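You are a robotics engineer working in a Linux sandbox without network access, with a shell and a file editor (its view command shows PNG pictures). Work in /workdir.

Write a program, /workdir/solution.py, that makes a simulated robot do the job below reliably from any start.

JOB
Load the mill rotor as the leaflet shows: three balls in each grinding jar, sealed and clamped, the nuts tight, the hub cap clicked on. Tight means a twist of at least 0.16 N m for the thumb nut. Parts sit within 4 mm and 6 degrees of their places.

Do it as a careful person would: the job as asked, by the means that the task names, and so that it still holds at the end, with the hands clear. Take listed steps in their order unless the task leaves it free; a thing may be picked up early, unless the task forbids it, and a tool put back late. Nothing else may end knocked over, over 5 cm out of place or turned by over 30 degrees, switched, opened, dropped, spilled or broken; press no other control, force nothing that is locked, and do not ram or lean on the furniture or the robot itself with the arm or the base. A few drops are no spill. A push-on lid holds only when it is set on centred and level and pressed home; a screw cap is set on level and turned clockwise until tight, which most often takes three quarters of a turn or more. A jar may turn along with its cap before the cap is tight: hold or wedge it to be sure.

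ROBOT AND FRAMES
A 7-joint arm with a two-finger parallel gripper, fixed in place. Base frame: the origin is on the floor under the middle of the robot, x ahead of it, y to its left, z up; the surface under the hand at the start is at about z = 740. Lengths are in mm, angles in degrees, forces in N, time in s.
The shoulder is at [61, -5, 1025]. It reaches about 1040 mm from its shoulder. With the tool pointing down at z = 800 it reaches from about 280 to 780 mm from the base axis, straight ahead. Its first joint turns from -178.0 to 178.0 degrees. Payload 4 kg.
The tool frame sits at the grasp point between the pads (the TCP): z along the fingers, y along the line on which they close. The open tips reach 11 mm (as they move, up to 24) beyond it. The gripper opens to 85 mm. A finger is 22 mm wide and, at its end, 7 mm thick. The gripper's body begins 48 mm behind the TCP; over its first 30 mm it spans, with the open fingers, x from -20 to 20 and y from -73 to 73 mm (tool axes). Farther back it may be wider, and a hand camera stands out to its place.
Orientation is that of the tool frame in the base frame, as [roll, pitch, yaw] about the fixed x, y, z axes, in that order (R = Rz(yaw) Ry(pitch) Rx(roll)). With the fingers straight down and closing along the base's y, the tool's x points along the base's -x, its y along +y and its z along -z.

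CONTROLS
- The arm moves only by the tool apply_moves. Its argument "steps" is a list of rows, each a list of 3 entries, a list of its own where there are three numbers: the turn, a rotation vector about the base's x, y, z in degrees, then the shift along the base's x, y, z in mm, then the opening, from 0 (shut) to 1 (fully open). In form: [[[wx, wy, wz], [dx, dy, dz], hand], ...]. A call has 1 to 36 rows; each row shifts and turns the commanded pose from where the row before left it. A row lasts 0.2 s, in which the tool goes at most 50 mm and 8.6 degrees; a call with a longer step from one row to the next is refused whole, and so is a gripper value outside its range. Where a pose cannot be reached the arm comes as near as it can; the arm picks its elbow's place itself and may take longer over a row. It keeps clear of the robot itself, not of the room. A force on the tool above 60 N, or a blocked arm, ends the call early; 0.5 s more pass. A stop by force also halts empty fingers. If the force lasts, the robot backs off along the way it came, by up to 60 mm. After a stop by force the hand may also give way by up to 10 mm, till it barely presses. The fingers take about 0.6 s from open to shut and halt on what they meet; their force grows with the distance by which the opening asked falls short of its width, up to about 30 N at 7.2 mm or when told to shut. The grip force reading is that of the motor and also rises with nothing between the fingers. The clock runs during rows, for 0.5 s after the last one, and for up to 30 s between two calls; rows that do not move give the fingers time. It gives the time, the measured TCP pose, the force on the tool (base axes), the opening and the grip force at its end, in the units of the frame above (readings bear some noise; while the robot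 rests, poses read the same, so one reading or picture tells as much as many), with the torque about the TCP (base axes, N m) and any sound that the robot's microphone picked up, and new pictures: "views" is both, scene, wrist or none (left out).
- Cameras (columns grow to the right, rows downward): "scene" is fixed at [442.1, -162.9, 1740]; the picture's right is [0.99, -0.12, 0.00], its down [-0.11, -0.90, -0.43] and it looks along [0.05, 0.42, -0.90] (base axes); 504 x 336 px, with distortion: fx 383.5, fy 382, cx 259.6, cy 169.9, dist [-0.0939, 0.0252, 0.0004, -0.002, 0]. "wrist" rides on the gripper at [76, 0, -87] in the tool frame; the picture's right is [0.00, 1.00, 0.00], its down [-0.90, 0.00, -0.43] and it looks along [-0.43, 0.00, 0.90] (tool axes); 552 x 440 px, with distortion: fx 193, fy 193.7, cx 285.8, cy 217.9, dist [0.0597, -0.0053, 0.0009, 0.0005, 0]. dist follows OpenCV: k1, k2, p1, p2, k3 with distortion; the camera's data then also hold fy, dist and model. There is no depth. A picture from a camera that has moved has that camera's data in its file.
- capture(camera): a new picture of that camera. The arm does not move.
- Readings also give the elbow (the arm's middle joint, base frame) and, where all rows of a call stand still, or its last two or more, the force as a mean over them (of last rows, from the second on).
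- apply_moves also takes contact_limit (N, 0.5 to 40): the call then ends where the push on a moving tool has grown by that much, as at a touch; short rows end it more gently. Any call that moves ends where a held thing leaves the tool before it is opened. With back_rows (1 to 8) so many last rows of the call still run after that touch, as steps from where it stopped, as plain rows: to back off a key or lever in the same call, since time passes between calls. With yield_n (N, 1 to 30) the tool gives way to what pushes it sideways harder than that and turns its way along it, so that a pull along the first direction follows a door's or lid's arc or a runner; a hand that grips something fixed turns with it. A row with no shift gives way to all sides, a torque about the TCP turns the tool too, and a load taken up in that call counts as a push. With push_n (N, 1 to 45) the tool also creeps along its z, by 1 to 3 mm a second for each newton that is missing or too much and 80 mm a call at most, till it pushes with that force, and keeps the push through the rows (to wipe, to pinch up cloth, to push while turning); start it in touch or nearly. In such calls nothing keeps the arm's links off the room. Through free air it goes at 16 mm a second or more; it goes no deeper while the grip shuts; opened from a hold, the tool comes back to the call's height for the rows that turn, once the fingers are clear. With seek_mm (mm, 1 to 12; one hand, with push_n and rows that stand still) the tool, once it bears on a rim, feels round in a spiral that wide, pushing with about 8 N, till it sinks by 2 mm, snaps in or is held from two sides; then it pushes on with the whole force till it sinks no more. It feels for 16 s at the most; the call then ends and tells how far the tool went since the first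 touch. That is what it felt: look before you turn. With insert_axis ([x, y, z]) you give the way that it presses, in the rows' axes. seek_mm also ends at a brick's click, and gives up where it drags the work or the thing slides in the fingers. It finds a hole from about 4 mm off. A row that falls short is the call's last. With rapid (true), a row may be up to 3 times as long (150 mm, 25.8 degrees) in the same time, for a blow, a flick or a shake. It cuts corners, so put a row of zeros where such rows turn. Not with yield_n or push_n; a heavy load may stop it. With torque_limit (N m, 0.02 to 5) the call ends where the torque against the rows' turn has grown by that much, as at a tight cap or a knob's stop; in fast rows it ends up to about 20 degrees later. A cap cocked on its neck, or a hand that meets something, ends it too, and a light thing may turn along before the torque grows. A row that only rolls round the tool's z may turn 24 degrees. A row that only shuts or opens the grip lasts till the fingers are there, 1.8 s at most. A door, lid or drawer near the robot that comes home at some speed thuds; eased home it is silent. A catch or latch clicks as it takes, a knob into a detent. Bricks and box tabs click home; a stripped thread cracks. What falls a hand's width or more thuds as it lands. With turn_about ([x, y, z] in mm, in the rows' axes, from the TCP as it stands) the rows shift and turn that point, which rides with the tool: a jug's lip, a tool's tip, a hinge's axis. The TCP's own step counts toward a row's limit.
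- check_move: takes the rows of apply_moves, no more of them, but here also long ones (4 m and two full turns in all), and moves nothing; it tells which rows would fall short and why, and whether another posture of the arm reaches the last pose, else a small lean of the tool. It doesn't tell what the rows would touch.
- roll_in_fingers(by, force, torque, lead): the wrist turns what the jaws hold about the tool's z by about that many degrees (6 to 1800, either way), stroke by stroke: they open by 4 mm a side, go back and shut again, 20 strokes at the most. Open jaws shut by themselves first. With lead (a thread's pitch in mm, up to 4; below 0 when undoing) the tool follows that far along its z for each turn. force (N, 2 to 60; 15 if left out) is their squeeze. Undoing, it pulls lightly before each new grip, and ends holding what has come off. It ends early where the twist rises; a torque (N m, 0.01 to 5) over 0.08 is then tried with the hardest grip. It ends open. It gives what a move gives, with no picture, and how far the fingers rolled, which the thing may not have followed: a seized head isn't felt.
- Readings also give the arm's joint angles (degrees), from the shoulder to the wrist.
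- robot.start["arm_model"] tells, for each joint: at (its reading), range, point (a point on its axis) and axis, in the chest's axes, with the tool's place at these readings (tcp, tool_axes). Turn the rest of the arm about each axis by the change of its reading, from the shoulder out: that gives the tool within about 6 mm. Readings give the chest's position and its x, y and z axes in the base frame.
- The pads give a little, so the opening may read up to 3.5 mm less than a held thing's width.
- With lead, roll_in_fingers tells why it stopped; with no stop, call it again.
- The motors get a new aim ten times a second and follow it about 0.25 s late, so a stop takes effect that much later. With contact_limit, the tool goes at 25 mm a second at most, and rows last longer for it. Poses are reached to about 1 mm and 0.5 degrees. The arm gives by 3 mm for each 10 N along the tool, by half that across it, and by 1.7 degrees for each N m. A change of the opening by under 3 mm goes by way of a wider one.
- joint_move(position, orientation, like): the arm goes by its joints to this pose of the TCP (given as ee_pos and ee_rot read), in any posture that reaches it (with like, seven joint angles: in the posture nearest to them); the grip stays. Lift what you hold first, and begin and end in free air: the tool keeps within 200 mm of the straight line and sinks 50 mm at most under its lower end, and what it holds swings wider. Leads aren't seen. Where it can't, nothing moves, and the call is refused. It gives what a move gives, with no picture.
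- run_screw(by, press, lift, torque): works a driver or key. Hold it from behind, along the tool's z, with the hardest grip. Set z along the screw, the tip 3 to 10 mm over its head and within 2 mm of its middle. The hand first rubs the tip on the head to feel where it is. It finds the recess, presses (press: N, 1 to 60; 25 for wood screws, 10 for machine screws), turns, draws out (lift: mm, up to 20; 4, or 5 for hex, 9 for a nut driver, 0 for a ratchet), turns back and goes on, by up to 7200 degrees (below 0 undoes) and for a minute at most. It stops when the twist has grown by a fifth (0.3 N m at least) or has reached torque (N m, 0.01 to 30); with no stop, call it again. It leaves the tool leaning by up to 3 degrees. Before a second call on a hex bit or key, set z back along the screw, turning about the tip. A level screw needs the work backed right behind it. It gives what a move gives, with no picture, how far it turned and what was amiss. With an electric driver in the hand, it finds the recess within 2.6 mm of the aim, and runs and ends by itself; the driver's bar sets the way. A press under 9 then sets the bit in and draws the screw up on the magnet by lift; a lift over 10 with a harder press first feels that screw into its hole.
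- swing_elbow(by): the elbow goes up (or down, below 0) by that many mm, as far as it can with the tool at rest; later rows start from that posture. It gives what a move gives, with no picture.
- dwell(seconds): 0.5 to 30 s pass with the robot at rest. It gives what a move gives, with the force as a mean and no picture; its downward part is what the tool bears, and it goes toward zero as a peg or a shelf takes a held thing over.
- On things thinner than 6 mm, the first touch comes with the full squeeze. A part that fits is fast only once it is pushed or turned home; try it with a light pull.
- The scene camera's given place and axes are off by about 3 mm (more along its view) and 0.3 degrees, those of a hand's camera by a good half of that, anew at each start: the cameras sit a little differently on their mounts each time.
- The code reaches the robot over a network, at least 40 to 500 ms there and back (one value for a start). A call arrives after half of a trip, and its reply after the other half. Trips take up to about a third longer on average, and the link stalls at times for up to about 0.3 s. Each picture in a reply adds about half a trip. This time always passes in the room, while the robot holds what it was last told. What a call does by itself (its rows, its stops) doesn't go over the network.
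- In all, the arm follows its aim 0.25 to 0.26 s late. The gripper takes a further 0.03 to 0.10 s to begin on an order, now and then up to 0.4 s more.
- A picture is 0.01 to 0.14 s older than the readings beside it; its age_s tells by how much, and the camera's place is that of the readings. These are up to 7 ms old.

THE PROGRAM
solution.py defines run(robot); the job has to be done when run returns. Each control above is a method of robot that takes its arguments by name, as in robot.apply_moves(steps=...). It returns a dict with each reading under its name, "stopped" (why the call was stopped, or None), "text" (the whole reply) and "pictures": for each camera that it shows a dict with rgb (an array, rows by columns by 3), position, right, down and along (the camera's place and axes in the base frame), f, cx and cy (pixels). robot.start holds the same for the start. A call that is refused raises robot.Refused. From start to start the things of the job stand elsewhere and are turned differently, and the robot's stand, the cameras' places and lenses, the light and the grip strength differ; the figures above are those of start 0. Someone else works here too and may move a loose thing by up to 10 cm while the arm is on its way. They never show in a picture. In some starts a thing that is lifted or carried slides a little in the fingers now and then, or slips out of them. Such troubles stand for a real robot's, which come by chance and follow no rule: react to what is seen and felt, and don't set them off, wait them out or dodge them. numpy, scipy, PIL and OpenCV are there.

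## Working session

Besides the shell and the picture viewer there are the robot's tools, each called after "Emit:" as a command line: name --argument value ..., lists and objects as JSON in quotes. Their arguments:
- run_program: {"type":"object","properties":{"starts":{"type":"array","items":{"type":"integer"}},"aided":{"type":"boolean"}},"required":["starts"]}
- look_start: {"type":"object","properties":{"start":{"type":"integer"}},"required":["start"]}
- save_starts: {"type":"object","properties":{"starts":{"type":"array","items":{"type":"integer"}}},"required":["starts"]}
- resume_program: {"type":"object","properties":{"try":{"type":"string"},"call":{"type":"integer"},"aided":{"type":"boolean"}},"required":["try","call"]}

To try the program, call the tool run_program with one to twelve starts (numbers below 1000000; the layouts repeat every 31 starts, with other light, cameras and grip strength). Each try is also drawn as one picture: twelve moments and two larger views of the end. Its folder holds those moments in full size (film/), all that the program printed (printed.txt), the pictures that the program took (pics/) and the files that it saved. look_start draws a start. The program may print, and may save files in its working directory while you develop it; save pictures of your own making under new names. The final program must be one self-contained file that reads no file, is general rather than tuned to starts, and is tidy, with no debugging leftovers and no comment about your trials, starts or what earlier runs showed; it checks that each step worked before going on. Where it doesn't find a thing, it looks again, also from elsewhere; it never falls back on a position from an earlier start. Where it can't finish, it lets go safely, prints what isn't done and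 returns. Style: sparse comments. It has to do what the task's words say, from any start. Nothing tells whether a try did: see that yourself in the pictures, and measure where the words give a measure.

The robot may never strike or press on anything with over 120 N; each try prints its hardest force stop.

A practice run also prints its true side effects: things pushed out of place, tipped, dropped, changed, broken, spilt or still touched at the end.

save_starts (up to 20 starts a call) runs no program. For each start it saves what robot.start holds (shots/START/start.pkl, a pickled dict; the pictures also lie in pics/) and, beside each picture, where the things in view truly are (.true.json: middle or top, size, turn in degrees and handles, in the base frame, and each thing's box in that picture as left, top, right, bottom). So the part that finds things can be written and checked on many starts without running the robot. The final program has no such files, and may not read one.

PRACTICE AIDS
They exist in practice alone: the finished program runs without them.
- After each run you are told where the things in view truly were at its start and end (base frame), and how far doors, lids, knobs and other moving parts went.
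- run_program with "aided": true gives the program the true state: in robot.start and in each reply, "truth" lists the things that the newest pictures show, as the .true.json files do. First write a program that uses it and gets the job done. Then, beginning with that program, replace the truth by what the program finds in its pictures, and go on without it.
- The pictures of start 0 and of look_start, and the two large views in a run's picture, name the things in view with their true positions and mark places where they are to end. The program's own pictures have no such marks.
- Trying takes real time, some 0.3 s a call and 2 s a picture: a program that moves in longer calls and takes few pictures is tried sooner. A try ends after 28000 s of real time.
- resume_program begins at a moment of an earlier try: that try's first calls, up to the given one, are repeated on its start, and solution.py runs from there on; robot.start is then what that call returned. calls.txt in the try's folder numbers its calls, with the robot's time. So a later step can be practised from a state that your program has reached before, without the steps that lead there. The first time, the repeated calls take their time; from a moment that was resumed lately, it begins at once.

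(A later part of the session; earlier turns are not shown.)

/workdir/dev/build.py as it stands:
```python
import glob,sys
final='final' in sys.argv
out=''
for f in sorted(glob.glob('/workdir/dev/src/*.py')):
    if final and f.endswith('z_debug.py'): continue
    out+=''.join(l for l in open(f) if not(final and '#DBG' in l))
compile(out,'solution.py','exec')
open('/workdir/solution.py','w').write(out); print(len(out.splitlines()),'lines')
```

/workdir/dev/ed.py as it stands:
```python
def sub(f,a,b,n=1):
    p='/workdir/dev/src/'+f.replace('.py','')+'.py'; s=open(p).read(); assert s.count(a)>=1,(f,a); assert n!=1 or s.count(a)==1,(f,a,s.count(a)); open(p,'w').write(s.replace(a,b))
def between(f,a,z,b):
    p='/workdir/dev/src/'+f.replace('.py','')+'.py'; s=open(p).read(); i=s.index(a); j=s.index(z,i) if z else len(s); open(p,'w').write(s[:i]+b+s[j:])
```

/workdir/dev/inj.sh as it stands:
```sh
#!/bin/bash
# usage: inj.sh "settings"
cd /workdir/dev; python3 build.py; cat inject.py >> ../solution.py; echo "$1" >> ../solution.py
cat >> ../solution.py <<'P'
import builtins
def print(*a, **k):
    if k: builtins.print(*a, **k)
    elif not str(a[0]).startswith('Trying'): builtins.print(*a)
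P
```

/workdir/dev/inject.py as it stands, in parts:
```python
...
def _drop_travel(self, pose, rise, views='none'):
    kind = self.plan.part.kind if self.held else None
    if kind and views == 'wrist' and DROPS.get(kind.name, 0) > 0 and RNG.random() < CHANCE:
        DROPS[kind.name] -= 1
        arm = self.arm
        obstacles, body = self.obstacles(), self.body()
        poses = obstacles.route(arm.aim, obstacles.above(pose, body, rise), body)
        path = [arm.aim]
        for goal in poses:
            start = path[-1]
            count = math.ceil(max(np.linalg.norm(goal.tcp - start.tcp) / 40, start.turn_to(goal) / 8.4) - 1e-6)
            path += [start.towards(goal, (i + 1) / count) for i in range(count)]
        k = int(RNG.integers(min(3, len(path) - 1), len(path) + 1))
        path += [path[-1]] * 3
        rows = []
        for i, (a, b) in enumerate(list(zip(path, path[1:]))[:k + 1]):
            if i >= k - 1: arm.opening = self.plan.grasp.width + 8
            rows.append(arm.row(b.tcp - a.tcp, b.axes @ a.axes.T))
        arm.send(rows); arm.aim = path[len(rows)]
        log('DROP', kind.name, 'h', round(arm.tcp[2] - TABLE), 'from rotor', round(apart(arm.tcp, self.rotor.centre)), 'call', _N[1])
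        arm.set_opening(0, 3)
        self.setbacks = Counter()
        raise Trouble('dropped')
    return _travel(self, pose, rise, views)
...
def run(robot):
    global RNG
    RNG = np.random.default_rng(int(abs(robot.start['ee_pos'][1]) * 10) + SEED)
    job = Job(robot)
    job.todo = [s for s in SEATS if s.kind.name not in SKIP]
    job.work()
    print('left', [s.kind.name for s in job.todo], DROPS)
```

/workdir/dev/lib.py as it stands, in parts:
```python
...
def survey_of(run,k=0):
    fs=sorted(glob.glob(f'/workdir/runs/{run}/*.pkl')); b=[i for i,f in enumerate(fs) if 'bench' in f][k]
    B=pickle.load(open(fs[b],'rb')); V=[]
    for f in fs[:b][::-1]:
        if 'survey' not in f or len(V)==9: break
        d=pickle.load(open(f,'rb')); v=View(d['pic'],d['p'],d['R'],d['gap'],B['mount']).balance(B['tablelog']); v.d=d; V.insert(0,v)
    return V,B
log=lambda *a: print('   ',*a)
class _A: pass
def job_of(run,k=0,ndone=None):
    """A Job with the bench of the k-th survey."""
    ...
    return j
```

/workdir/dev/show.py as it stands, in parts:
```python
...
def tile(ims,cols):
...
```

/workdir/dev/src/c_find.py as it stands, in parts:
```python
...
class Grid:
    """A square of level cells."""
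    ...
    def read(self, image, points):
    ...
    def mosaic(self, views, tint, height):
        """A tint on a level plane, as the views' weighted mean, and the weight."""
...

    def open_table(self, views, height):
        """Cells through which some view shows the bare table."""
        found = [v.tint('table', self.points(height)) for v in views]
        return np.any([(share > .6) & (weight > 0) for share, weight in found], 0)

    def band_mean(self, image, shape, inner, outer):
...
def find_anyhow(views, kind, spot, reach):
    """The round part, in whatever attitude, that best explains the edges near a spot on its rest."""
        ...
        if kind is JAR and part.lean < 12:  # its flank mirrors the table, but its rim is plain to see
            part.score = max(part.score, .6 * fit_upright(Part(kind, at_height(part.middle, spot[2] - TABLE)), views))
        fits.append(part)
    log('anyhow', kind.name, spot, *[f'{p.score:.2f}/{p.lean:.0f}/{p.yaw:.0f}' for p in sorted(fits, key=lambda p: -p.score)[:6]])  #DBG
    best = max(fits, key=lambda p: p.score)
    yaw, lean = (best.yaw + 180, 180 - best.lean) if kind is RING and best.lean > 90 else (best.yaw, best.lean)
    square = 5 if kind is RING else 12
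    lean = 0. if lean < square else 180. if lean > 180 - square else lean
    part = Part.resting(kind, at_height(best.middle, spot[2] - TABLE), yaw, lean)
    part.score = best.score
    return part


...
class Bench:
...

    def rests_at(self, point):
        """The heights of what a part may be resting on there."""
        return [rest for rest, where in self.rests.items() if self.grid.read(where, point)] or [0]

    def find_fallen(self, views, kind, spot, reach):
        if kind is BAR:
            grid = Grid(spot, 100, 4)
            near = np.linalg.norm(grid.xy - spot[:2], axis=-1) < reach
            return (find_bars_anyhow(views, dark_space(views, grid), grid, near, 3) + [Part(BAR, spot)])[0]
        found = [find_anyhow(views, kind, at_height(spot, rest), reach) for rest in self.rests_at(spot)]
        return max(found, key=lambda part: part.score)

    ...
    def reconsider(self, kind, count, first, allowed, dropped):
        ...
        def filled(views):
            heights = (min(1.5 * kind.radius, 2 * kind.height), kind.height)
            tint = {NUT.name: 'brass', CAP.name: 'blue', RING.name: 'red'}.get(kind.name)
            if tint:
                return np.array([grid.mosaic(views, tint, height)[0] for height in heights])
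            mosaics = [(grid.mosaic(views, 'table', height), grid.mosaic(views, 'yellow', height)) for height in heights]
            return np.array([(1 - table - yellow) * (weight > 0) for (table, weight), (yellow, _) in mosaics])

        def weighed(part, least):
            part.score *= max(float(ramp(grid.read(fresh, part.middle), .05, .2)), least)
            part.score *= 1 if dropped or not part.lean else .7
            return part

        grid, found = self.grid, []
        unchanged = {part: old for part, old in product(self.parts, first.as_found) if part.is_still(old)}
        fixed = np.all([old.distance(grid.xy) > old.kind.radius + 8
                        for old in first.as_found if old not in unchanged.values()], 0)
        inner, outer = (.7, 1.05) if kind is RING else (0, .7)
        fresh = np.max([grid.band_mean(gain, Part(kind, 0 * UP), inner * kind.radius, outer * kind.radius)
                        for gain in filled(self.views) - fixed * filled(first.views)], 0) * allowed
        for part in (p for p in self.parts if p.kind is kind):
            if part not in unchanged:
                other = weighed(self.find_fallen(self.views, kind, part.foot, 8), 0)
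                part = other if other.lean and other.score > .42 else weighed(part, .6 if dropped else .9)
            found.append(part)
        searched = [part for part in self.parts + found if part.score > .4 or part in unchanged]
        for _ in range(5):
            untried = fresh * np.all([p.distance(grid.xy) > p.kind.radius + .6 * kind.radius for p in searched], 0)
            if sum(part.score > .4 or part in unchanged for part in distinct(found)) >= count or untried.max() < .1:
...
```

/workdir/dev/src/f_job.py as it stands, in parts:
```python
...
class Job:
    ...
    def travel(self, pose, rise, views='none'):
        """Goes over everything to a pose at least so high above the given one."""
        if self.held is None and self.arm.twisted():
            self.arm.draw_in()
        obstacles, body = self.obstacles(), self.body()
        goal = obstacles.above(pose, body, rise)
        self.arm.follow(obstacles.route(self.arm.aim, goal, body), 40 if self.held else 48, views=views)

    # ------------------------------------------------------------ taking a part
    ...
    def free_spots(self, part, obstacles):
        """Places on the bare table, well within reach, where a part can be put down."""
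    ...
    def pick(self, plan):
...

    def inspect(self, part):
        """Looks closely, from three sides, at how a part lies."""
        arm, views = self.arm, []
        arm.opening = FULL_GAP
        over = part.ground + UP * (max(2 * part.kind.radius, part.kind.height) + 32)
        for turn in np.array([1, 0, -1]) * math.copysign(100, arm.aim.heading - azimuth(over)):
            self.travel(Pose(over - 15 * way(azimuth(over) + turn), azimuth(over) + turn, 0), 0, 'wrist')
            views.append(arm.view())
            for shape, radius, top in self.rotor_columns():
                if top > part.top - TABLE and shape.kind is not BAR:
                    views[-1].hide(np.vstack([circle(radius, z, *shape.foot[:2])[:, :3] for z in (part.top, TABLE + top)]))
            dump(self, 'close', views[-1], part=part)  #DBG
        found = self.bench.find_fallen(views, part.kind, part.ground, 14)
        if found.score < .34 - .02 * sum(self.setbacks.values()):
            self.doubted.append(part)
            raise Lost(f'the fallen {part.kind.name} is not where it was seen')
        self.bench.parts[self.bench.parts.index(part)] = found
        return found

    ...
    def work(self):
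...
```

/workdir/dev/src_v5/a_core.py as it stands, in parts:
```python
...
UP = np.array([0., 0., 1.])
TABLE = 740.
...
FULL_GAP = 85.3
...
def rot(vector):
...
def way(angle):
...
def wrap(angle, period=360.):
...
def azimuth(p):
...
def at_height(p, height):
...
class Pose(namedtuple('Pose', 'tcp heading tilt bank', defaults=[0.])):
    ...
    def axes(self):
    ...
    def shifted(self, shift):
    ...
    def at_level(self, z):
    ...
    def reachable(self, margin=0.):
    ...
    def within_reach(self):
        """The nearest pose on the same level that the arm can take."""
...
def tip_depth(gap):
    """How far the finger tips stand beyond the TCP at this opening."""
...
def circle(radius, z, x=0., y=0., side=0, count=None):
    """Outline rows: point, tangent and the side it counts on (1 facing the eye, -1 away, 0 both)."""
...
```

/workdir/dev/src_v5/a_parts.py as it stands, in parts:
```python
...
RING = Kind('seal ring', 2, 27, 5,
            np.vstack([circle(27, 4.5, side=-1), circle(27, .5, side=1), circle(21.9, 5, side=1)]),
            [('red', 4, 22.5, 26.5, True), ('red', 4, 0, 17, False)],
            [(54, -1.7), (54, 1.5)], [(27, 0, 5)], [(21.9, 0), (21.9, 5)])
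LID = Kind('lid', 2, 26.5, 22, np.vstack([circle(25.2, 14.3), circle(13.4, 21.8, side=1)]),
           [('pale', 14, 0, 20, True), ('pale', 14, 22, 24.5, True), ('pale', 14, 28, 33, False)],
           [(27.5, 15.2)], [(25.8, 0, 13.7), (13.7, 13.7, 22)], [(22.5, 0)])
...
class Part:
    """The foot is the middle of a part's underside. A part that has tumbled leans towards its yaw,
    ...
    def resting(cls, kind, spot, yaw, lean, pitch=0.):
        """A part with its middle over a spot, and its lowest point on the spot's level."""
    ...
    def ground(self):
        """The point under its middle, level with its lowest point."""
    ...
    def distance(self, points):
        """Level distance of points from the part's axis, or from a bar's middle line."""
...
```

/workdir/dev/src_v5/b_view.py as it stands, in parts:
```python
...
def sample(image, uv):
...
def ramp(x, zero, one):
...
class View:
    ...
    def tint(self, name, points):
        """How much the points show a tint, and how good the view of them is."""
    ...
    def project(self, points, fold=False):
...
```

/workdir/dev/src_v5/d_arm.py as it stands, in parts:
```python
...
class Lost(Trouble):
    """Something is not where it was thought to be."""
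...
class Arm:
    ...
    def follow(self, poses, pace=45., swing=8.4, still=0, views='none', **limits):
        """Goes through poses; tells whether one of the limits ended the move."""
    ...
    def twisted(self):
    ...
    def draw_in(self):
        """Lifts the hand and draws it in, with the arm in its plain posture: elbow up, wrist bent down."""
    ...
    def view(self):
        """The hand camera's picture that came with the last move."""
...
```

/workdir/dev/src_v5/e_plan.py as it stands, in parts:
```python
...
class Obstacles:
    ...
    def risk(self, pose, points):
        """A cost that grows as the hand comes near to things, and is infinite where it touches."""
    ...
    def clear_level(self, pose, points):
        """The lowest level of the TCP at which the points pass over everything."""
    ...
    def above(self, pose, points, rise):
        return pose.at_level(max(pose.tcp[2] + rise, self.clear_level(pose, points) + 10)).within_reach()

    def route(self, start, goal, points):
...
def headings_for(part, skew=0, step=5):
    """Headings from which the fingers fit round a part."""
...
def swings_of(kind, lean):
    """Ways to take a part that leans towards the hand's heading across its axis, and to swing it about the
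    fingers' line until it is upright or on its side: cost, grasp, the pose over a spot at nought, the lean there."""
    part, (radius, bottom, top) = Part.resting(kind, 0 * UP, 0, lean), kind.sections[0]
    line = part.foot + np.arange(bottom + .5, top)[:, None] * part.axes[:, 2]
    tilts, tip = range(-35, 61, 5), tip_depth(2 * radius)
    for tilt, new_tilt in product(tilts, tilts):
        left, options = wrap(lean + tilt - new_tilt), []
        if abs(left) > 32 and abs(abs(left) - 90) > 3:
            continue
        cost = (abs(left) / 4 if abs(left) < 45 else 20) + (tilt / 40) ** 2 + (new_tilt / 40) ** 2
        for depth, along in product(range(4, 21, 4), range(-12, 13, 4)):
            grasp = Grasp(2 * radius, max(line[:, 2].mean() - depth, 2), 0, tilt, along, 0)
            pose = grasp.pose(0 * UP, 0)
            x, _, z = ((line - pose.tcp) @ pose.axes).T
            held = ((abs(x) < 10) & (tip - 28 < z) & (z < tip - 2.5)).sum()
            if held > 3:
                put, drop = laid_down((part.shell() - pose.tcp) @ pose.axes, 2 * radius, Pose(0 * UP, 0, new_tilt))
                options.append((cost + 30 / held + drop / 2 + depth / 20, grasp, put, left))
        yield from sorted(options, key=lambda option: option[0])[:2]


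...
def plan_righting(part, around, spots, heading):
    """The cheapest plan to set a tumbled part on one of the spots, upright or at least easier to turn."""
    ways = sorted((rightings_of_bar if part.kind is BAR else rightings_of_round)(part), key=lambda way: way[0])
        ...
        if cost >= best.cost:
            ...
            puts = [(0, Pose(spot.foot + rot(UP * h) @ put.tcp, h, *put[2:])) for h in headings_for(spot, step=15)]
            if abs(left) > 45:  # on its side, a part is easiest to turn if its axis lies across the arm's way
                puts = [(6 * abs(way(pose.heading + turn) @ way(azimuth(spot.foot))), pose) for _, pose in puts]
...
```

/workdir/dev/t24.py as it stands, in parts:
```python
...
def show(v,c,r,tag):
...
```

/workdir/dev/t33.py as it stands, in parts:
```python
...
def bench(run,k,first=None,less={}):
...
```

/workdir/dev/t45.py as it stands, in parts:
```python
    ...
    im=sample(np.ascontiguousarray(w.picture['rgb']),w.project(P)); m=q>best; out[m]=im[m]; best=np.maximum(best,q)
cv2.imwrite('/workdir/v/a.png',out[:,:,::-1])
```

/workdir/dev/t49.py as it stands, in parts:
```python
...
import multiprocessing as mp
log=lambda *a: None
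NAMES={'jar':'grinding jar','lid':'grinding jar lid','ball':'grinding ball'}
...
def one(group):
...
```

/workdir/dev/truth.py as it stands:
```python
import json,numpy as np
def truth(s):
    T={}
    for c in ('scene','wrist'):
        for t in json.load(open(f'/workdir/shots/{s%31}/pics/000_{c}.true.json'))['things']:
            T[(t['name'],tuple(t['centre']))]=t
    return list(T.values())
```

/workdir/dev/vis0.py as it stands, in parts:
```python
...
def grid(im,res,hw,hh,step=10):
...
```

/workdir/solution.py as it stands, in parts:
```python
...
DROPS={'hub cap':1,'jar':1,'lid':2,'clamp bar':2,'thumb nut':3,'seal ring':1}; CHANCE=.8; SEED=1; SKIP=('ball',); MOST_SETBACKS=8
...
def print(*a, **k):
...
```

```bash
cd /workdir/dev; (OMP_NUM_THREADS=1 python3 t49.py > bench_old.txt 2>&1 &) ; sleep 20; cat > e18.py <<'EOF'
from ed import *
# clearance is checked where the hand will really be
sub('e_plan',"""        return pose.at_level(max(pose.tcp[2] + rise, self.clear_level(pose, points) + 10)).within_reach()
""",'''        """The nearest pose that is within reach, clear of everything and at least so much higher."""
        pose = pose.shifted(UP * rise)
        for _ in range(4):
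            pose = pose.at_level(max(pose.tcp[2], self.clear_level(pose, points) + 10)).within_reach()
        return pose
''')
sub('f_job',"""        \"\"\"Goes over everything to a pose at least so high above the given one.\"\"\"
        if self.held is None and self.arm.twisted():
            self.arm.draw_in()
        obstacles, body = self.obstacles(), self.body()
        goal = obstacles.above(pose, body, rise)
        self.arm.follow(obstacles.route(self.arm.aim, goal, body), 40 if self.held else 48, views=views)
""","""        \"\"\"Goes over everything to a pose at least so high above the given one; after a setback, down by feel.\"\"\"
        arm = self.arm
        if self.held is None and arm.twisted():
            arm.draw_in()
        obstacles, body = self.obstacles(), self.body()
        route, pace = obstacles.route(arm.aim, obstacles.above(pose, body, rise), body), 40 if self.held else 48
        if not self.setbacks or route[-1].tcp[2] > min(route[-2].tcp[2] - 5, TABLE + 165):
            arm.follow(route, pace, views=views)
            return
        arm.follow(route[:-1], pace)
        if arm.follow(route[-1:], 5, views=views, contact_limit=10):
            self.bumps += list(arm.tcp + body[::20] @ arm.axes.T)
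            raise Lost('something is in the way')
""")
between('f_job',"    def inspect(self, part):","            views.append(arm.view())",'''    def close_looks(self, part):
        """Three poses that have a part in the middle of the picture: round it, or side by side if it is far off."""
        def pose_at(turn, tilt, aside):
            pose = Pose(part.ground, middle + turn, tilt)
            return pose.shifted(-pose.axes @ [15, aside, max(2 * part.kind.radius, part.kind.height) + 32])

        middle = azimuth(part.ground)
        poses = [pose_at(turn * math.copysign(100, self.arm.aim.heading - middle), 0, 0) for turn in (1, 0, -1)]
        for tilt in range(15, 46, 10):
            if not all(pose.reachable(-20) for pose in poses):
                poses = [pose_at(0, tilt, aside) for aside in (-55, 0, 55)]
        return poses

    def inspect(self, part):
        """Looks closely at how a part lies."""
        arm, views = self.arm, []
        arm.opening = FULL_GAP
        for pose in self.close_looks(part):
            self.travel(pose, 0, 'wrist')
''')
sub('f_job',"if found.score < .34 - .02 * sum(self.setbacks.values()):","if found.score < max(.34 - .02 * sum(self.setbacks.values()), .24):")
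EOF
python3 e18.py; sleep 500; cat bench_old.txt
```

```text
020_10:1 jar 30s | ok [442 498 766] r288 d1 s0.66 l89
020_25:2 thumb nut 11s | ok [736  48 754] r264 d0 s0.64 l90
020_26:1 thumb nut 11s | ok [815 120 748] r175 d0 s0.96 l0
026_10:1 seal ring 34s | MISS [651 219 788] r72 d295 s0.83 l0 | ok [482 456 742] r230 d1 s0.83 l0
026_10:2 seal ring 29s | MISS [651 219 788] r72 d4 s0.06 l55 | ok [544 361 755] r120 d1 s0.75 l29
026_20:1 thumb nut 11s
026_25:1 thumb nut 10s
026_25:3 thumb nut 11s | ok [603 190 748] r136 d0 s0.54 l180
027_10:2 thumb nut 12s | ok [572  94 754] r208 d0 s0.60 l88
027_20:1 clamp bar 14s | ok [707 186 746] r174 d0 s0.86 l0
027_20:2 clamp bar 15s | ok [681 131 746] r194 d1 s0.77 l0
027_26:1 ball 25s | MISS [632 279 780] r68 d56 s0.17 l0 | ok [595 138 748] r125 d1 s0.89 l0 | MISS [713 194 780] r50 d44 s0.23 l0 | MISS [727 185 780] r66 d49 s0.23 l0 | MISS [647 268 780] r49 d58 s0.24 l0 | MISS [712 178 780] r62 d33 s0.23 l0 | PH [468 231 748] 0.25 | PH [690 306 770] 0.24
032_0:1 jar 30s | ok [486 450 767] r229 d1 s0.49 l0
032_0:2 clamp bar 18s | ok [818 121 746] r252 d1 s0.83 l0
032_0:3 clamp bar 24s | ok [601 278 784] r24 d3 s0.56 l88 | ok [818 121 746] r252 d1 s0.81 l0 | ph [806 133 781] 0.34 | ph [245 208 746] 0.23
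032_0:4 clamp bar 23s | ok [601 278 784] r24 d1 s0.70 l71 | ok [649 210 857] r63 d3 s0.58 l15 | ph [246 207 746] 0.22
032_5:2 clamp bar 18s
032_5:3 clamp bar 24s | ok [ 447 -319  751] r203 d1 s0.70 l-86
032_5:4 clamp bar 23s | ok [ 496 -261  746] r127 d1 s0.66 l0 | ok [ 447 -319  751] r203 d1 s0.70 l-89
032_5:5 clamp bar 17s | ok [ 497 -260  746] r126 d0 s0.64 l0 | ok [ 688 -113  746] r116 d1 s0.69 l0
032_5:6 clamp bar 17s | ok [ 497 -260  746] r126 d0 s0.66 l0 | ok [ 699 -101  746] r131 d1 s0.81 l0
032_5:7 clamp bar 22s | ok [ 497 -260  746] r126 d0 s0.68 l0 | ok [ 636 -202  791] r50 d1 s0.58 l-41 | ph [ 220 -163  746] 0.21
034_12:2 jar 29s | ok [739 346 765] r145 d2 s0.64 l88
034_12:3 seal ring 21s | ok [645 141 766] r85 d1 s0.79 l5
034_12:4 lid 19s | ok [501 258 751] r204 d0 s0.68 l180
034_12:12 clamp bar 15s | ok [809  77 746] r170 d0 s0.84 l0
034_12:13 clamp bar 15s | ok [809  77 746] r170 d0 s0.78 l0 | ok [539 281 746] r176 d1 s0.65 l0
034_12:15 thumb nut 11s | ok [925 143 748] r235 d1 s0.78 l180 | ok [786  17 748] r209 d1 s0.97 l0
034_12:16 thumb nut 13s | ok [731  67 748] r143 d0 s0.79 l0 | ok [925 143 748] r235 d0 s0.75 l180 | ok [786  17 748] r209 d1 s0.93 l0
034_12:17 thumb nut 15s | ok [731  67 748] r143 d0 s0.81 l0 | ok [925 143 748] r235 d0 s0.75 l180 | ok [786  17 748] r209 d1 s0.97 l0 | PH [659  14 748] 0.74
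    tray (136, 80) 0.71 130 [520.47 193.12]
    tray (146, 64) 0.75 134 [408.47 347.12]
    tray (136, 80) 0.75 130 [520.82 193.28]
    tray (146, 64) 0.77 136 [408.82 347.28]
    anyhow thumb nut [736.94  50.81 740.  ] 0.64/90/61 0.63/90/61 0.61/91/60 0.47/89/-120 0.46/89/-120 0.45/89/-120
    tray (136, 80) 0.81 136 [543.18 122.56]
    tray (146, 64) 0.79 136 [401.18 258.56]
    tray (136, 80) 0.84 134 [542.68 122.3 ]
    tray (146, 64) 0.85 136 [402.68 258.3 ]
    anyhow thumb nut [814.65 120.29 740.  ] 0.85/0/62 0.85/1/61 0.85/1/48 0.85/1/67 0.32/35/133 0.32/137/-37
    tray (136, 80) 0.83 130 [441.2  168.24]
    tray (146, 64) 0.8 130 [297.2  330.24]
    tray (136, 80) 0.82 130 [439.06 168.23]
    tray (146, 64) 0.79 130 [297.06 330.23]
    anyhow thumb nut [549.77  93.22 740.  ] 0.85/1/86 0.85/1/72 0.85/1/63 0.85/1/105 0.34/85/-49 0.33/46/-61
    tray (136, 80) 0.71 130 [520.4  193.13]
    tray (146, 64) 0.75 136 [408.4  347.13]
    tray (136, 80) 0.76 130 [520.31 193.23]
    tray (146, 64) 0.72 134 [408.31 347.23]
    tray (136, 80) 0.77 130 [520.42 193.34]
    tray (146, 64) 0.79 136 [408.42 347.34]
    anyhow thumb nut [603.93 190.86 740.  ] 0.54/176/-65 0.49/28/41 0.47/30/45 0.46/170/-118 0.42/19/46 0.40/19/45
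    tray (136, 80) 0.83 136 [506.98 157.79]
    tray (146, 64) 0.8 136 [356.98 323.79]
    tray (136, 80) 0.84 134 [507.17 157.9 ]
    tray (146, 64) 0.85 136 [357.17 323.9 ]
    anyhow thumb nut [572.75  90.48 740.  ] 0.60/88/-85 0.59/88/-85 0.58/88/-85 0.54/91/95 0.53/91/95 0.52/91/95
    tray (136, 80) 0.79 136 [543.26 122.53]
    tray (146, 64) 0.79 136 [401.26 258.53]
    tray (136, 80) 0.77 136 [542.93 120.45]
    tray (146, 64) 0.8 136 [400.93 258.45]
    tray (136, 80) 0.83 50 [456.45 -78.11]
    tray (146, 64) 0.81 46 [630.45  85.89]
    tray (136, 80) 0.82 50 [456.43 -78.02]
    tray (146, 64) 0.78 46 [630.43  85.98]
    tray (136, 80) 0.83 50 [456.4  -77.87]
    tray (146, 64) 0.8 46 [630.4   86.13]
    bar [ 448.4  -321.87  756.  ] 84 0 0.98 0.45/39/0/735 0.45/45/1/735 0.70/-86/0/739 0.44/-60/-1/740
    bar [ 496.4  -277.87  748.  ] 48 0 0.88 0.85/2/0/740 0.58/27/-0/738 0.39/73/11/723 0.85/2/0/740
    bar [ 504.4  -269.87  776.  ] 60 -40 0.79 0.28/27/-35/727 0.23/56/-42/735 0.21/87/-49/731 0.36/-48/-43/737
    bar [ 496.4  -277.87  760.  ] 42 -8 0.78 0.85/2/0/740 0.79/2/0/740 0.54/62/0/734 0.84/2/0/740
    bar [ 460.4  -317.87  768.  ] 96 -16 0.75 0.44/-7/-0/751 0.35/30/-7/734 0.42/-85/-11/739 0.31/-58/-17/735
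    bar [ 444.4  -321.87  744.  ] 84 0 0.66 0.44/17/-1/725 0.46/28/0/725 0.65/-88/0/740 0.51/-59/-5/731
    tray (136, 80) 0.83 50 [456.43 -77.95]
    tray (146, 64) 0.8 46 [630.43  86.05]
    bar [ 448.43 -321.95  756.  ] 84 0 0.98 0.43/29/1/732 0.45/44/0/735 0.69/-87/0/738 0.42/-61/-1/739
    bar [ 488.43 -261.95  748.  ] 18 0 0.88 0.66/-1/-0/739 0.66/-2/-0/739 0.48/76/0/731 0.40/-45/-1/736
    bar [ 496.43 -261.95  764.  ] 12 16 0.8 0.66/-2/-0/739 0.50/15/1/736 0.30/-77/23/723 0.38/-46/6/736
    bar [ 456.43 -317.95  768.  ] 96 -16 0.74 0.32/-3/-15/743 0.33/30/-13/733 0.37/-85/-14/738 0.42/-43/-3/750
    bar [ 444.43 -321.95  744.  ] 84 0 0.74 0.44/17/-0/724 0.43/16/-1/724 0.70/-89/0/739 0.61/-63/1/740
    bar [ 500.43 -249.95  776.  ] 36 -32 0.73 0.25/13/-36/741 0.30/34/-32/730 0.23/84/-31/740 0.23/-54/-30/731
    tray (136, 80) 0.83 50 [456.42 -77.97]
    tray (146, 64) 0.79 46 [630.42  86.03]
    tray (136, 80) 0.82 50 [456.55 -77.85]
    tray (146, 64) 0.79 46 [630.55  86.15]
    tray (136, 80) 0.83 50 [456.54 -77.92]
    tray (146, 64) 0.79 46 [630.54  86.08]
    bar [ 492.54 -265.92  748.  ] 18 0 0.9 0.64/-3/-0/739 0.52/16/1/735 0.39/76/-0/732 0.36/-48/4/738
    bar [ 500.54 -245.92  772.  ] 30 -32 0.78 0.32/8/-29/733 0.30/55/-37/733 0.27/-83/-32/729 0.29/-37/-33/729
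    bar [ 500.54 -261.92  760.  ] 12 8 0.75 0.75/-1/-1/739 0.69/1/-1/739 0.32/-71/23/712 0.53/-17/-1/737
    bar [ 628.54 -189.92  780.  ] 42 48 0.7 0.39/3/26/757 0.19/48/38/726 0.22/86/53/710 0.26/-4/32/754
    bar [ 636.54 -209.92  792.  ] 42 16 0.68 0.44/3/11/768 0.45/6/17/767 0.23/-73/27/756 0.58/-41/17/764
    bar [ 520.54 -281.92  792.  ] 168 -56 0.67 0.30/-21/-52/725 0.29/61/-52/734 0.25/-73/-52/725 0.26/-56/-57/726
    tray (136, 80) 0.7 136 [541.38 120.8 ]
    tray (146, 64) 0.66 138 [413.38 288.8 ]
    tray (136, 80) 0.71 136 [543.47 120.67]
    tray (146, 64) 0.66 138 [413.47 288.67]
    anyhow hub cap [418.05 186.24 740.  ] 0.32/60/-5 0.31/57/30 0.30/20/-158 0.29/20/-167 0.28/57/33 0.28/95/126
    tray (136, 80) 0.71 136 [541.55 122.48]
    tray (146, 64) 0.67 138 [413.55 290.48]
    anyhow jar [788.55 -58.49 740.  ] 0.28/175/-14 0.25/155/22 0.23/87/36 0.20/157/12 0.19/95/26 0.19/162/-44
    fresh jar [461.55 436.48 740.  ] 0.9333847
    anyhow jar [461.55 436.48 740.  ] 0.42/87/141 0.38/5/-5 0.34/92/52 0.31/179/-175 0.30/93/51 0.26/82/-136
    anyhow lid [426.66 412.84 740.  ] 0.55/1/42 0.44/175/-42 0.37/161/158 0.33/161/163 0.32/148/-161 0.31/16/-35
    tray (136, 80) 0.7 136 [543.46 120.63]
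    tray (146, 64) 0.64 138 [413.46 290.63]
    anyhow lid [426.67 413.23 740.  ] 0.53/171/-174 0.46/161/172 0.46/162/167 0.44/166/-157 0.42/3/-50 0.35/94/170
    tray (136, 80) 0.66 138 [411.47 296.65]
    tray (146, 64) 0.62 136 [533.47 114.65]
    fresh lid [383.47 316.65 740.  ] 1.0
    anyhow lid [383.47 316.65 740.  ] 0.32/178/43 0.28/132/135 0.27/153/96 0.27/132/163 0.26/1/38 0.25/156/-178
    anyhow lid [383.47 316.65 748.  ] 0.36/173/120 0.29/154/-162 0.26/153/-161 0.26/126/160 0.26/154/153 0.22/125/144
    anyhow lid [383.47 316.65 756.  ] 0.24/175/84 0.24/159/-166 0.23/152/-170 0.22/83/98 0.21/86/125 0.21/130/-173
    fresh lid [433.47 270.65 740.  ] 1.0
    anyhow lid [433.47 270.65 740.  ] 0.29/162/-75 0.25/25/84 0.25/158/90 0.24/171/-45 0.24/155/85 0.24/88/54
    anyhow lid [433.47 270.65 748.  ] 0.29/168/101 0.27/164/163 0.24/153/-100 0.23/136/-132 0.22/133/-62 0.20/85/59
    anyhow lid [433.47 270.65 756.  ] 0.25/83/48 0.24/83/48 0.22/125/49 0.22/133/-167 0.21/148/-178 0.21/83/48
    fresh lid [409.47 286.65 740.  ] 0.4742672
    anyhow lid [409.47 286.65 740.  ] 0.27/157/-32 0.26/150/-102 0.25/149/-118 0.23/138/-73 0.22/91/-32 0.22/176/-19
    anyhow lid [409.47 286.65 748.  ] 0.22/156/-57 0.21/136/-139 0.21/154/-27 0.21/152/-108 0.20/131/-28 0.18/98/-62
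    anyhow lid [409.47 286.65 756.  ] 0.24/83/48 0.23/96/-132 0.21/151/-133 0.19/1/-45 0.19/84/96 0.18/171/-125
    fresh lid [419.47 430.65 740.  ] 0.46097046
    anyhow lid [419.47 430.65 740.  ] 0.36/75/136 0.36/75/136 0.18/133/20 0.13/29/-100 0.13/124/68 0.13/62/-117
    fresh lid [553.47 184.65 740.  ] 0.45873475
    anyhow lid [553.47 184.65 740.  ] 0.35/171/16 0.23/94/-143 0.23/89/40 0.22/89/40 0.21/22/8 0.20/32/79
    tray (136, 80) 0.67 140 [411.5  296.73]
    tray (146, 64) 0.62 136 [533.5  114.73]
    anyhow lid [632.93 193.21 762.  ] 0.56/3/-74 0.31/167/-160 0.31/162/-110 0.30/6/118 0.30/170/-146 0.26/135/-132
    fresh lid [385.5  314.73 740.  ] 1.0
    anyhow lid [385.5  314.73 740.  ] 0.27/156/103 0.26/153/163 0.26/139/167 0.26/157/-158 0.24/2/37 0.24/92/-29
    anyhow lid [385.5  314.73 748.  ] 0.34/172/105 0.30/155/-153 0.28/154/156 0.25/154/-162 0.23/87/-40 0.22/125/159
    anyhow lid [385.5  314.73 756.  ] 0.22/175/-161 0.20/100/-61 0.20/149/-151 0.20/153/-128 0.19/154/-98 0.18/91/127
    fresh lid [433.5  272.73 740.  ] 1.0
    anyhow lid [433.5  272.73 740.  ] 0.23/20/48 0.22/132/-65 0.22/156/85 0.22/150/157 0.21/158/-179 0.21/174/-28
    anyhow lid [433.5  272.73 748.  ] 0.29/176/158 0.28/165/168 0.28/164/169 0.24/155/-130 0.24/6/20 0.18/130/66
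    anyhow lid [433.5  272.73 756.  ] 0.24/84/49 0.23/84/49 0.22/84/49 0.21/154/150 0.20/139/159 0.20/157/-138
    fresh lid [553.5  184.73 740.  ] 0.45919383
    anyhow lid [553.5  184.73 740.  ] 0.30/97/68 0.24/89/-136 0.23/153/143 0.22/93/-128 0.22/23/5 0.22/93/-145
    fresh lid [419.5  430.73 740.  ] 0.45789623
    anyhow lid [419.5  430.73 740.  ] 0.28/105/-45 0.17/75/136 0.17/141/71 0.16/138/29 0.15/139/-32 0.14/31/-117
    fresh lid [405.5  282.73 740.  ] 0.40376335
    anyhow lid [405.5  282.73 740.  ] 0.27/84/48 0.22/154/-126 0.22/94/-40 0.22/169/-96 0.21/155/-144 0.21/131/-105
    anyhow lid
```

```bash
cd /workdir/dev; grep -E "^034_7" bench_old.txt | cut -c1-220; grep -c "def close_looks" src/f_job.py; sed -i 's/^log=lambda \*a: None/import lib; lib.log=lambda *a: None/' t49.py; pgrep -f t49 | wc -l
```

```text
034_7:2 jar 28s | ok [473 450 766] r271 d2 s0.42 l87
034_7:4 seal ring 18s
034_7:5 lid 38s | MISS [557 174 762] r122 d11 s0.35 l180 | PH [383 320 759] 0.36 | ph [556 174 751] 0.35
034_7:6 lid 40s | ok [633 194 775] r58 d2 s0.77 l0 | MISS [557 174 762] r122 d12 s0.30 l97 | PH [383 320 759] 0.34 | ph [562 184 766] 0.30
1
0
```

```bash
cd /workdir/dev; cat > e19.py <<'EOF'
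from ed import *
sub('c_find',"""    def open_table(self, views, height):""",'''    def change(self, views, earlier, height):
        """How different a level plane looks from what earlier views from the same places show."""
        points, total, weights = self.points(height), 1e-6, 1e-6
        for view, old in product(views, earlier):
            if np.linalg.norm(view.eye - old.eye) < 30:
                now, before = (sample(v.colours, v.project(points))[..., :3] for v in (view, old))
                weight = np.minimum(*(v.tint('table', points)[1] for v in (view, old)))
                total = total + weight * ramp(np.linalg.norm(now - before, axis=-1), .08, .22)
                weights = weights + weight
        return total / weights

    def open_table(self, views, height):''')
EOF
python3 e19.py; cat > t50.py <<'EOF'
from lib import *
ims=[]
for a in sys.argv[1:]:
    run,k=a.split(':'); V0,B0=survey_of(run,0); V,B=survey_of(run,int(k)); c=B['rotor'][0]
    print([round(float(min(np.linalg.norm(v.eye-o.eye) for v in V)),1) for o in V0])
    g=Grid(c-100*way(azimuth(c)),380,2); ch=g.change(V,V0,18)
    t,w=g.mosaic(V,'table',18); y=g.mosaic(V,'yellow',18)[0]; f=np.clip(1-t-y,0,1)*(w>0)
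    ims.append((np.dstack([f*.5,ch*f,ch*.7])*255).astype(np.uint8)[::-1,::-1])
cv2.imwrite('/workdir/v/a.png',tile(ims,3))
EOF
python3 t50.py 034_start7:5 034_start7:8 034_start12:4 034_start12:17 026_start10:1 020_start10:1
```

```text
[1.9, 1.2, 0.3, 2.0, 3.5, 4.4, 3.8, 4.0, 2.1]
[48.1, 91.9, 82.6, 97.4, 135.0, 2.8, 3.6, 3.9, 1.9]
[4.2, 2.2, 2.4, 7.8, 12.0, 8.5, 12.5, 4.1, 3.0]
[7.9, 6.4, 5.2, 6.5, 11.5, 10.3, 12.7, 5.7, 3.9]
[44.9, 76.5, 92.2, 87.0, 119.1, 3.2, 3.9, 3.8, 2.7]
[5.3, 7.7, 7.0, 5.1, 7.4, 4.0, 3.7, 4.4, 5.1]
```

View /workdir/v/a.png

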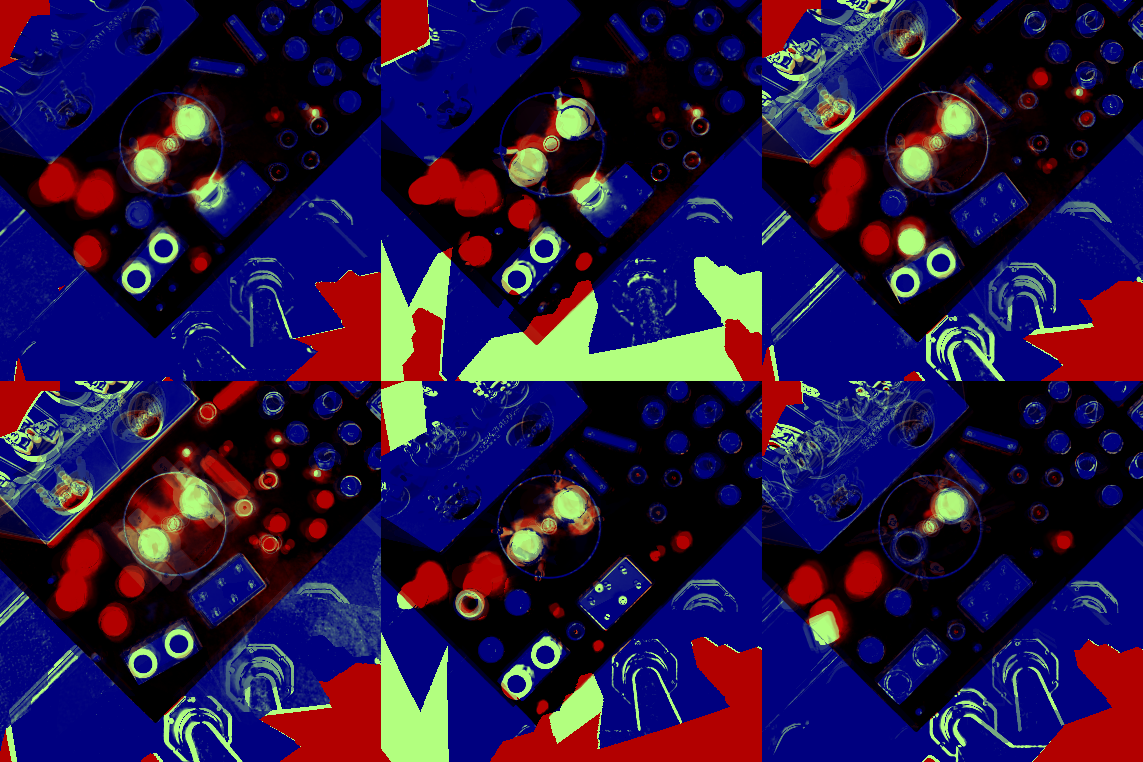

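```bash
cd /workdir/dev; cat > e20.py <<'EOF'
from ed import *
between('c_find',"    def change(self, views, earlier, height):","    def open_table",'''    def change(self, views, earlier, height):
        """How different a level plane looks from what earlier views from the same places show."""
        pairs = [pair for pair in product(views, earlier) if math.dist(pair[0].eye, pair[1].eye) < 30]
        points, total, weights = self.points(height), 1e-6 * (not pairs), 1e-6
        for pair in pairs:
            now, before = (sample(v.colours, v.project(points))[..., :3] for v in pair)
            weight = np.minimum(*(v.tint('table', points)[1] for v in pair))
            total, weights = total + weight * ramp(np.linalg.norm(now - before, axis=-1), .08, .22), weights + weight
        return total / weights

''')
sub('c_find',"""            heights = (min(1.5 * kind.radius, 2 * kind.height), kind.height)
            tint =""","""            tint =""")
sub('c_find',"""        grid, found = self.grid, []
        unchanged""","""        grid, found, heights = self.grid, [], (min(1.5 * kind.radius, 2 * kind.height), kind.height)
        unchanged""")
between('c_find',"        fixed = np.all([old.distance(grid.xy) > old.kind.radius + 8","        for part in (p for p in self.parts if p.kind is kind):","""        vacated = np.any([old.distance(grid.xy) < old.kind.radius + 8 for old in first.as_found
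                          if old not in unchanged.values() and (old.kind is kind or old.foot[2] < TABLE + 4)], 0)
        gains = filled(self.views) - ~(vacated | self.trays | first.trays) * filled(first.views)
        inner, outer = (.7, 1.05) if kind is RING else (0, .7)
        fresh = np.max([grid.band_mean(gain * np.maximum(grid.change(self.views, first.views, height), vacated),
                                       Part(kind, 0 * UP), inner * kind.radius, outer * kind.radius)
                        for gain, height in zip(gains, heights)], 0) * allowed
""")
sub('c_find',"""    def rests_at(self, point):
        \"\"\"The heights of what a part may be resting on there.\"\"\"
        return [rest for rest, where in self.rests.items() if self.grid.read(where, point)] or [0]
""","""    def rests_at(self, points):
        \"\"\"The heights of what a part may be resting on there.\"\"\"
        return [rest for rest, where in self.rests.items() if self.grid.read(where, points).any()] or [0]
""")
sub('c_find',"""        found = [find_anyhow(views, kind, at_height(spot, rest), reach) for rest in self.rests_at(spot)]
""","""        near = self.rests_at(spot + circle(kind.radius, 0)[:, :3])
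        found = [find_anyhow(views, kind, at_height(spot, rest), reach)
                 for rest in self.rests if min(near) <= rest <= max(near)]
""")
sub('c_find',"""    part = Part.resting(kind, at_height(best.middle, spot[2] - TABLE), yaw, lean)
    part.score = best.score
""","""    level = spot[2] if abs(wrap(lean, 90)) < 12 else max(best.ground[2], TABLE)
    part = Part.resting(kind, at_height(best.middle, level - TABLE), yaw, lean)
    part.score = best.score
""")
sub('e_plan',"""    tilts, tip = range(-35, 61, 5), tip_depth(2 * radius)
""","""    tilts, steepest = (range(-55, 71, 5), 55) if kind is LID else (range(-35, 61, 5), 32)
    tip = tip_depth(2 * radius)
""")
sub('e_plan',"""        if abs(left) > 32 and abs(abs(left) - 90) > 3:
            continue
        cost = (abs(left) / 4 if abs(left) < 45 else 20) + (tilt / 40) ** 2 + (new_tilt / 40) ** 2
""","""        if abs(left) <= steepest:
            cost = abs(left) / 4
        elif tilt == new_tilt or abs(abs(left) - 90) <= 3:
            cost = 40 if tilt == new_tilt else 28 if kind is LID else 20
        else:
            continue
        cost += (tilt / 40) ** 2 + (new_tilt / 40) ** 2
""")
sub('e_plan',"""    fingers' line until it is upright or on its side: cost, grasp, the pose over a spot at nought, the lean there.\"\"\"""",
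"""    fingers' line until it is upright or on its side, or only to fetch it: cost, grasp, the pose over a spot
    at nought and the lean there.\"\"\"""")
sub('e_plan',"if abs(left) > 45:  # on its side","if abs(left) > 60:  # on its side")
s=open('lib.py').read().replace("len(V)==9: break","len(V)==14: break").replace("    return V,B\n","    return (V if len(V)==14 else V[-9:]),B\n"); open('lib.py','w').write(s)
EOF
python3 e20.py; OMP_NUM_THREADS=1 timeout 560 python3 t49.py "034_7|034_12:(2|4|17)|026_10|020_10|032_0:1|026_25" 2>&1 | cut -c1-220
```

```text
020_10:1 jar 35s | ok [442 498 766] r288 d1 s0.67 l89
026_10:1 seal ring 40s | MISS [651 219 788] r72 d227 s0.00 l88 | ok [482 456 742] r230 d1 s0.85 l0
026_10:2 seal ring 61s | MISS [651 219 788] r72 d3 s0.18 l52 | ok [544 361 755] r120 d1 s0.78 l30
026_25:1 thumb nut 14s
026_25:3 thumb nut 12s | ok [603 190 748] r136 d0 s0.54 l180
032_0:1 jar 34s | ok [486 450 767] r229 d1 s0.49 l0
034_12:2 jar 35s | ok [739 346 765] r145 d2 s0.64 l88
034_12:4 lid 22s | ok [501 258 751] r204 d0 s0.68 l180
034_12:17 thumb nut 19s | ok [731  67 748] r143 d0 s0.81 l0 | ok [925 143 748] r235 d0 s0.75 l180 | ok [786  17 748] r209 d1 s0.97 l0 | PH [659  14 748] 0.74
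034_7:1 hub cap 37s | ok [418 186 749] r244 d0 s0.63 l0
034_7:2 jar 37s | ok [473 450 766] r271 d2 s0.42 l87
034_7:4 seal ring 25s
034_7:5 lid 34s | ok [557 174 762] r122 d2 s0.42 l163 | ph [383 320 759] 0.34
034_7:6 lid 29s | ok [633 194 775] r58 d2 s0.77 l0 | ok [557 174 762] r122 d3 s0.42 l163
```

```bash
cd /workdir/dev; cat > t51.py <<'EOF'
from lib import *
import lib; lib.log=lambda *a: None
j=job_of('034_start7',5,11); j.bench.parts=[p for p in j.bench.parts if p.kind is not LID or p.score>.5]
for spot,yaw,lean in (([557,174,744],40,160),([557,174,744],220,160),([500,258,740],0,180),([700,100,740],0,180),([330,300,740],0,180),([633,194,762],0,180)):
    p=Part.resting(LID,np.array(spot,float),yaw,lean); t=time.time(); around=j.obstacles(p); plan=plan_righting(p,around,j.free_spots(p,around),20)
    print(spot,round(plan.cost,1),plan.grasp and np.array(plan.grasp),plan.pick and np.array(plan.pick[1:]),plan.put and (plan.put.tcp,np.array(plan.put[1:])),plan.goal and plan.goal.lean,round(time.time()-t,1))
EOF
python3 t51.py
```

```text
[557, 174, 744] inf None None None None 0.7
[557, 174, 744] inf None None None None 0.7
[500, 258, 740] 50.4 [51.6  3.  14.   0.  -8.   0. ] [130.   0.   0.] (array([522.99, 430.86, 764.06]), array([133.67,   0.  ,   0.  ])) -180.0 2.9
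[700, 100, 740] 34.9 [51.6  7.  14.  50.   4.   0. ] [80. 50.  0.] (array([505.34, 449.36, 773.52]), array([133.67, -40.  ,   0.  ])) -90.0 0.8
[330, 300, 740] 37.5 [ 51.6   7.   14.  -40.   -4.    0. ] [ 50. -40.   0.] (array([721.86,  66.01, 770.94]), array([97.31, 50.  ,  0.  ])) 90.0 1.3
[633, 194, 762] 42.5 [51.6  2.  14.  35.  -4.   0. ] [20. 35.  0.] (array([507.7 , 446.88, 777.69]), array([133.67, -55.  ,   0.  ])) -90.0 1.1
```

```bash
cd /workdir/dev; cat > t52.py <<'EOF'
from lib import *
import lib; lib.log=lambda *a: None
S=sorted(swings_of(LID,180),key=lambda s:s[0])
for c,g,put,left in S[:8]: print(round(c,1),np.array(g),put.tcp,put.tilt,left)
j=job_of('034_start7',5,11); j.bench.parts=[p for p in j.bench.parts if p.kind is not LID or p.score>.5]
p=Part.resting(LID,np.array([700,100,740.]),0,180); around=j.obstacles(p)
for c,g,put,left in S[:4]:
    g=g._replace(spare=14)
    picks=[g.pose(p.ground,h) for h in range(-140,141,20)]
    print([round(q.strain+around.risk(q,g.points()),1) if q.reachable(4) else None for q in picks])
    spot=j.free_spots(p,around)[0]
    puts=[Pose(spot.foot+rot(UP*h)@put.tcp,h,*put[2:]) for h in headings_for(spot,step=20)]
    print('  put',[round(q.strain+around.risk(q,g.points()),1) if q.reachable(4) else None for q in puts])
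p=Part.resting(LID,np.array([557,174,744.]),220,160); around=j.obstacles(p)
g=Grid(p.middle,60,6); print(j.bench.grid.read(around.maps[0],g.xy).astype(int))
EOF
python3 t52.py
```

```text
21.4 [ 51.6   3.    0.  -55.   -4.    0. ] [-15.53  -0.    27.39] 70 55.0
21.6 [ 51.6   2.    0.  -55.   -4.    0. ] [-14.71  -0.    27.96] 70 55.0
23.0 [51.6  2.   0.  70.   0.   0. ] [16.33 -0.   37.48] -55 -55.0
23.2 [51.6  2.   0.  70.   0.   0. ] [16.33 -0.   37.48] -55 -55.0
33.3 [ 51.6   7.    0.  -50.   -4.    0. ] [-17.56  -0.    33.52] 40 90.0
33.3 [51.6  7.   0.  50.   4.   0. ] [17.56 -0.   33.52] -40 -90.0
33.3 [ 51.6   3.    0.  -45.   -4.    0. ] [-14.26  -0.    32.22] 45 90.0
33.3 [51.6  3.   0.  45.   4.   0. ] [14.26 -0.   32.22] -45 -90.0
[inf, inf, inf, inf, None, None, None, None, None, None, None, None, inf, inf, inf]
  put [None, None, None, inf, np.float64(inf), np.float64(inf), np.float64(inf), np.float64(inf), np.float64(inf), np.float64(inf), np.float64(inf), inf, None, None, None]
[inf, inf, inf, inf, None, None, None, None, None, None, None, None, inf, inf, inf]
  put [None, None, None, inf, np.float64(inf), np.float64(inf), np.float64(inf), np.float64(inf), np.float64(inf), np.float64(inf), np.float64(inf), inf, None, None, None]
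[None, None, None, None, inf, inf, inf, inf, inf, inf, inf, inf, None, None, None]
  put [np.float64(inf), np.float64(inf), inf, None, None, None, None, None, None, None, None, None, inf, np.float64(inf), np.float64(inf)]
[None, None, None, None, inf, inf, inf, inf, inf, inf, inf, inf, None, None, None]
  put [np.float64(inf), np.float64(inf), inf, None, None, None, None, None, None, None, None, None, inf, np.float64(inf), np.float64(inf)]
[[ 8  8  8  8  8  8  8  8  8  8  8  8  0  0  0  0  0  0  0  0  0]
 [ 8  8  8  8  8  8  8  8  8  8  8  8  8  0  0  0  0  0  0  0  0]
 [ 8  8  8  8  8  8  8  8  8  8  8  8  0  0  0  0  0  0  0  0  0]
 [ 8  8  8  8  8  8  8  8  8  8  8 32 24  0  0  0  0  0  0  0  0]
 [ 8  8  8  8  8  8  8  8  8  8 48 40 32 24  0  0  0  0  0  0  0]
 [ 8  8  8  8  8  8  8  8  8 56 56 48 32 16  0  0  0  0  0  0  0]
 [ 8  8  8  8  8  8  8  8 56 56 56 56  0  0  0  0  0  0  0  0  0]
 [ 8  8  8  8  8  8  8  0 56 56 56 56  0  0  0  0  0  0  0  0  0]
 [ 8  8  8  8  8  8  0 56 56 56 56 56  0  0  0  0  0  0  0  0  0]
 [ 8  8  8  8  8  0 56 56 56 56 56 56  0  0  0  0  0  0  0  0  0]
 [ 8  8  8  8  0 56 48 56 56 56 56 56  0  0 56 24  0  0 22 22 22]
 [ 8  8  8  0 56 48 40 48 56 56 56 56 56  0  0 22 22 22 22 22 22]
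 [ 8  8  0 56 48 32 40 48  0 56 56 56 56  0 22 22 22 22 22 22 22]
 [ 8  0 56 48 32 24  0  0  0 48 56  0 22 22 22 22 22 22 22 22 22]
 [ 0 48 48 32 24  0  0  0  0  0  0 22 22 22 22 22 22 22 22 22 22]
 [40 48 32 16  0  0  0  0  0  0 22 22 22 22 22 22 22 22 22 22 22]
 [40 32 16  0  0  0  0  0  0 22 22 22 22 22 22 22 22 22 22 22 22]
 [32 16  0  0  0  0  0  0  0 22 22 22 22 22 22 22 22 22 22 22 22]
 [16  0  0  0  0  0  0  0 22 22 22 22 22 22 22 22 22 22 22 22 22]
 [ 0  0  0  0  0  0  0  0 22 22 22 22 22 22 22 22 22 22 22 22 22]
 [ 0  0  0  0  0  0  0 22 22 22 22 22 22 22 22 22 22 22 22 22 22]]
```

```bash
cd /workdir/dev; cat > e21.py <<'EOF'
from ed import *
sub('e_plan',"""    tilts, steepest = (range(-55, 71, 5), 55) if kind is LID else (range(-35, 61, 5), 32)
    tip = tip_depth(2 * radius)
""","""    tilts, tip = range(-35, 61, 5), tip_depth(2 * radius)
""")
between('e_plan',"        if abs(left) <= steepest:","        for depth, along in product","""        if abs(left) > 32 and abs(abs(left) - 90) > 3 and tilt != new_tilt:
            continue
        cost = abs(left) / 4 if abs(left) <= 32 else 40 if tilt == new_tilt else 20
        cost += (tilt / 40) ** 2 + (new_tilt / 40) ** 2
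""")
s=open('inject.py').read()
s=s.replace("    job = Job(robot)\n","    kinds = list(RNG.choice(list(POOL), COUNT, p=np.array(list(POOL.values())) / sum(POOL.values())))\n    DROPS.update(Counter(map(str, kinds)))\n    job = Job(robot)\n")
s=s.replace("    job.work()\n","    last = max(i for i, s in enumerate(job.todo) if s.kind.name in DROPS)\n    job.todo = job.todo[:last + 1]\n    job.work()\n")
s=s.replace("int(RNG.integers(min(3, len(path) - 1), len(path) + 1))","int(RNG.integers(min(max(3, len(path) // 2), len(path) - 1), len(path) + 1))")
open('inject.py','w').write(s)
EOF
python3 e21.py; ./inj.sh "DROPS={}; POOL={'hub cap':1,'jar':2,'lid':3,'clamp bar':2,'thumb nut':4,'seal ring':2}; COUNT=3; CHANCE=.75; SEED=2; SKIP=('ball',); MOST_SETBACKS=6"
```

```text
1929 lines
```

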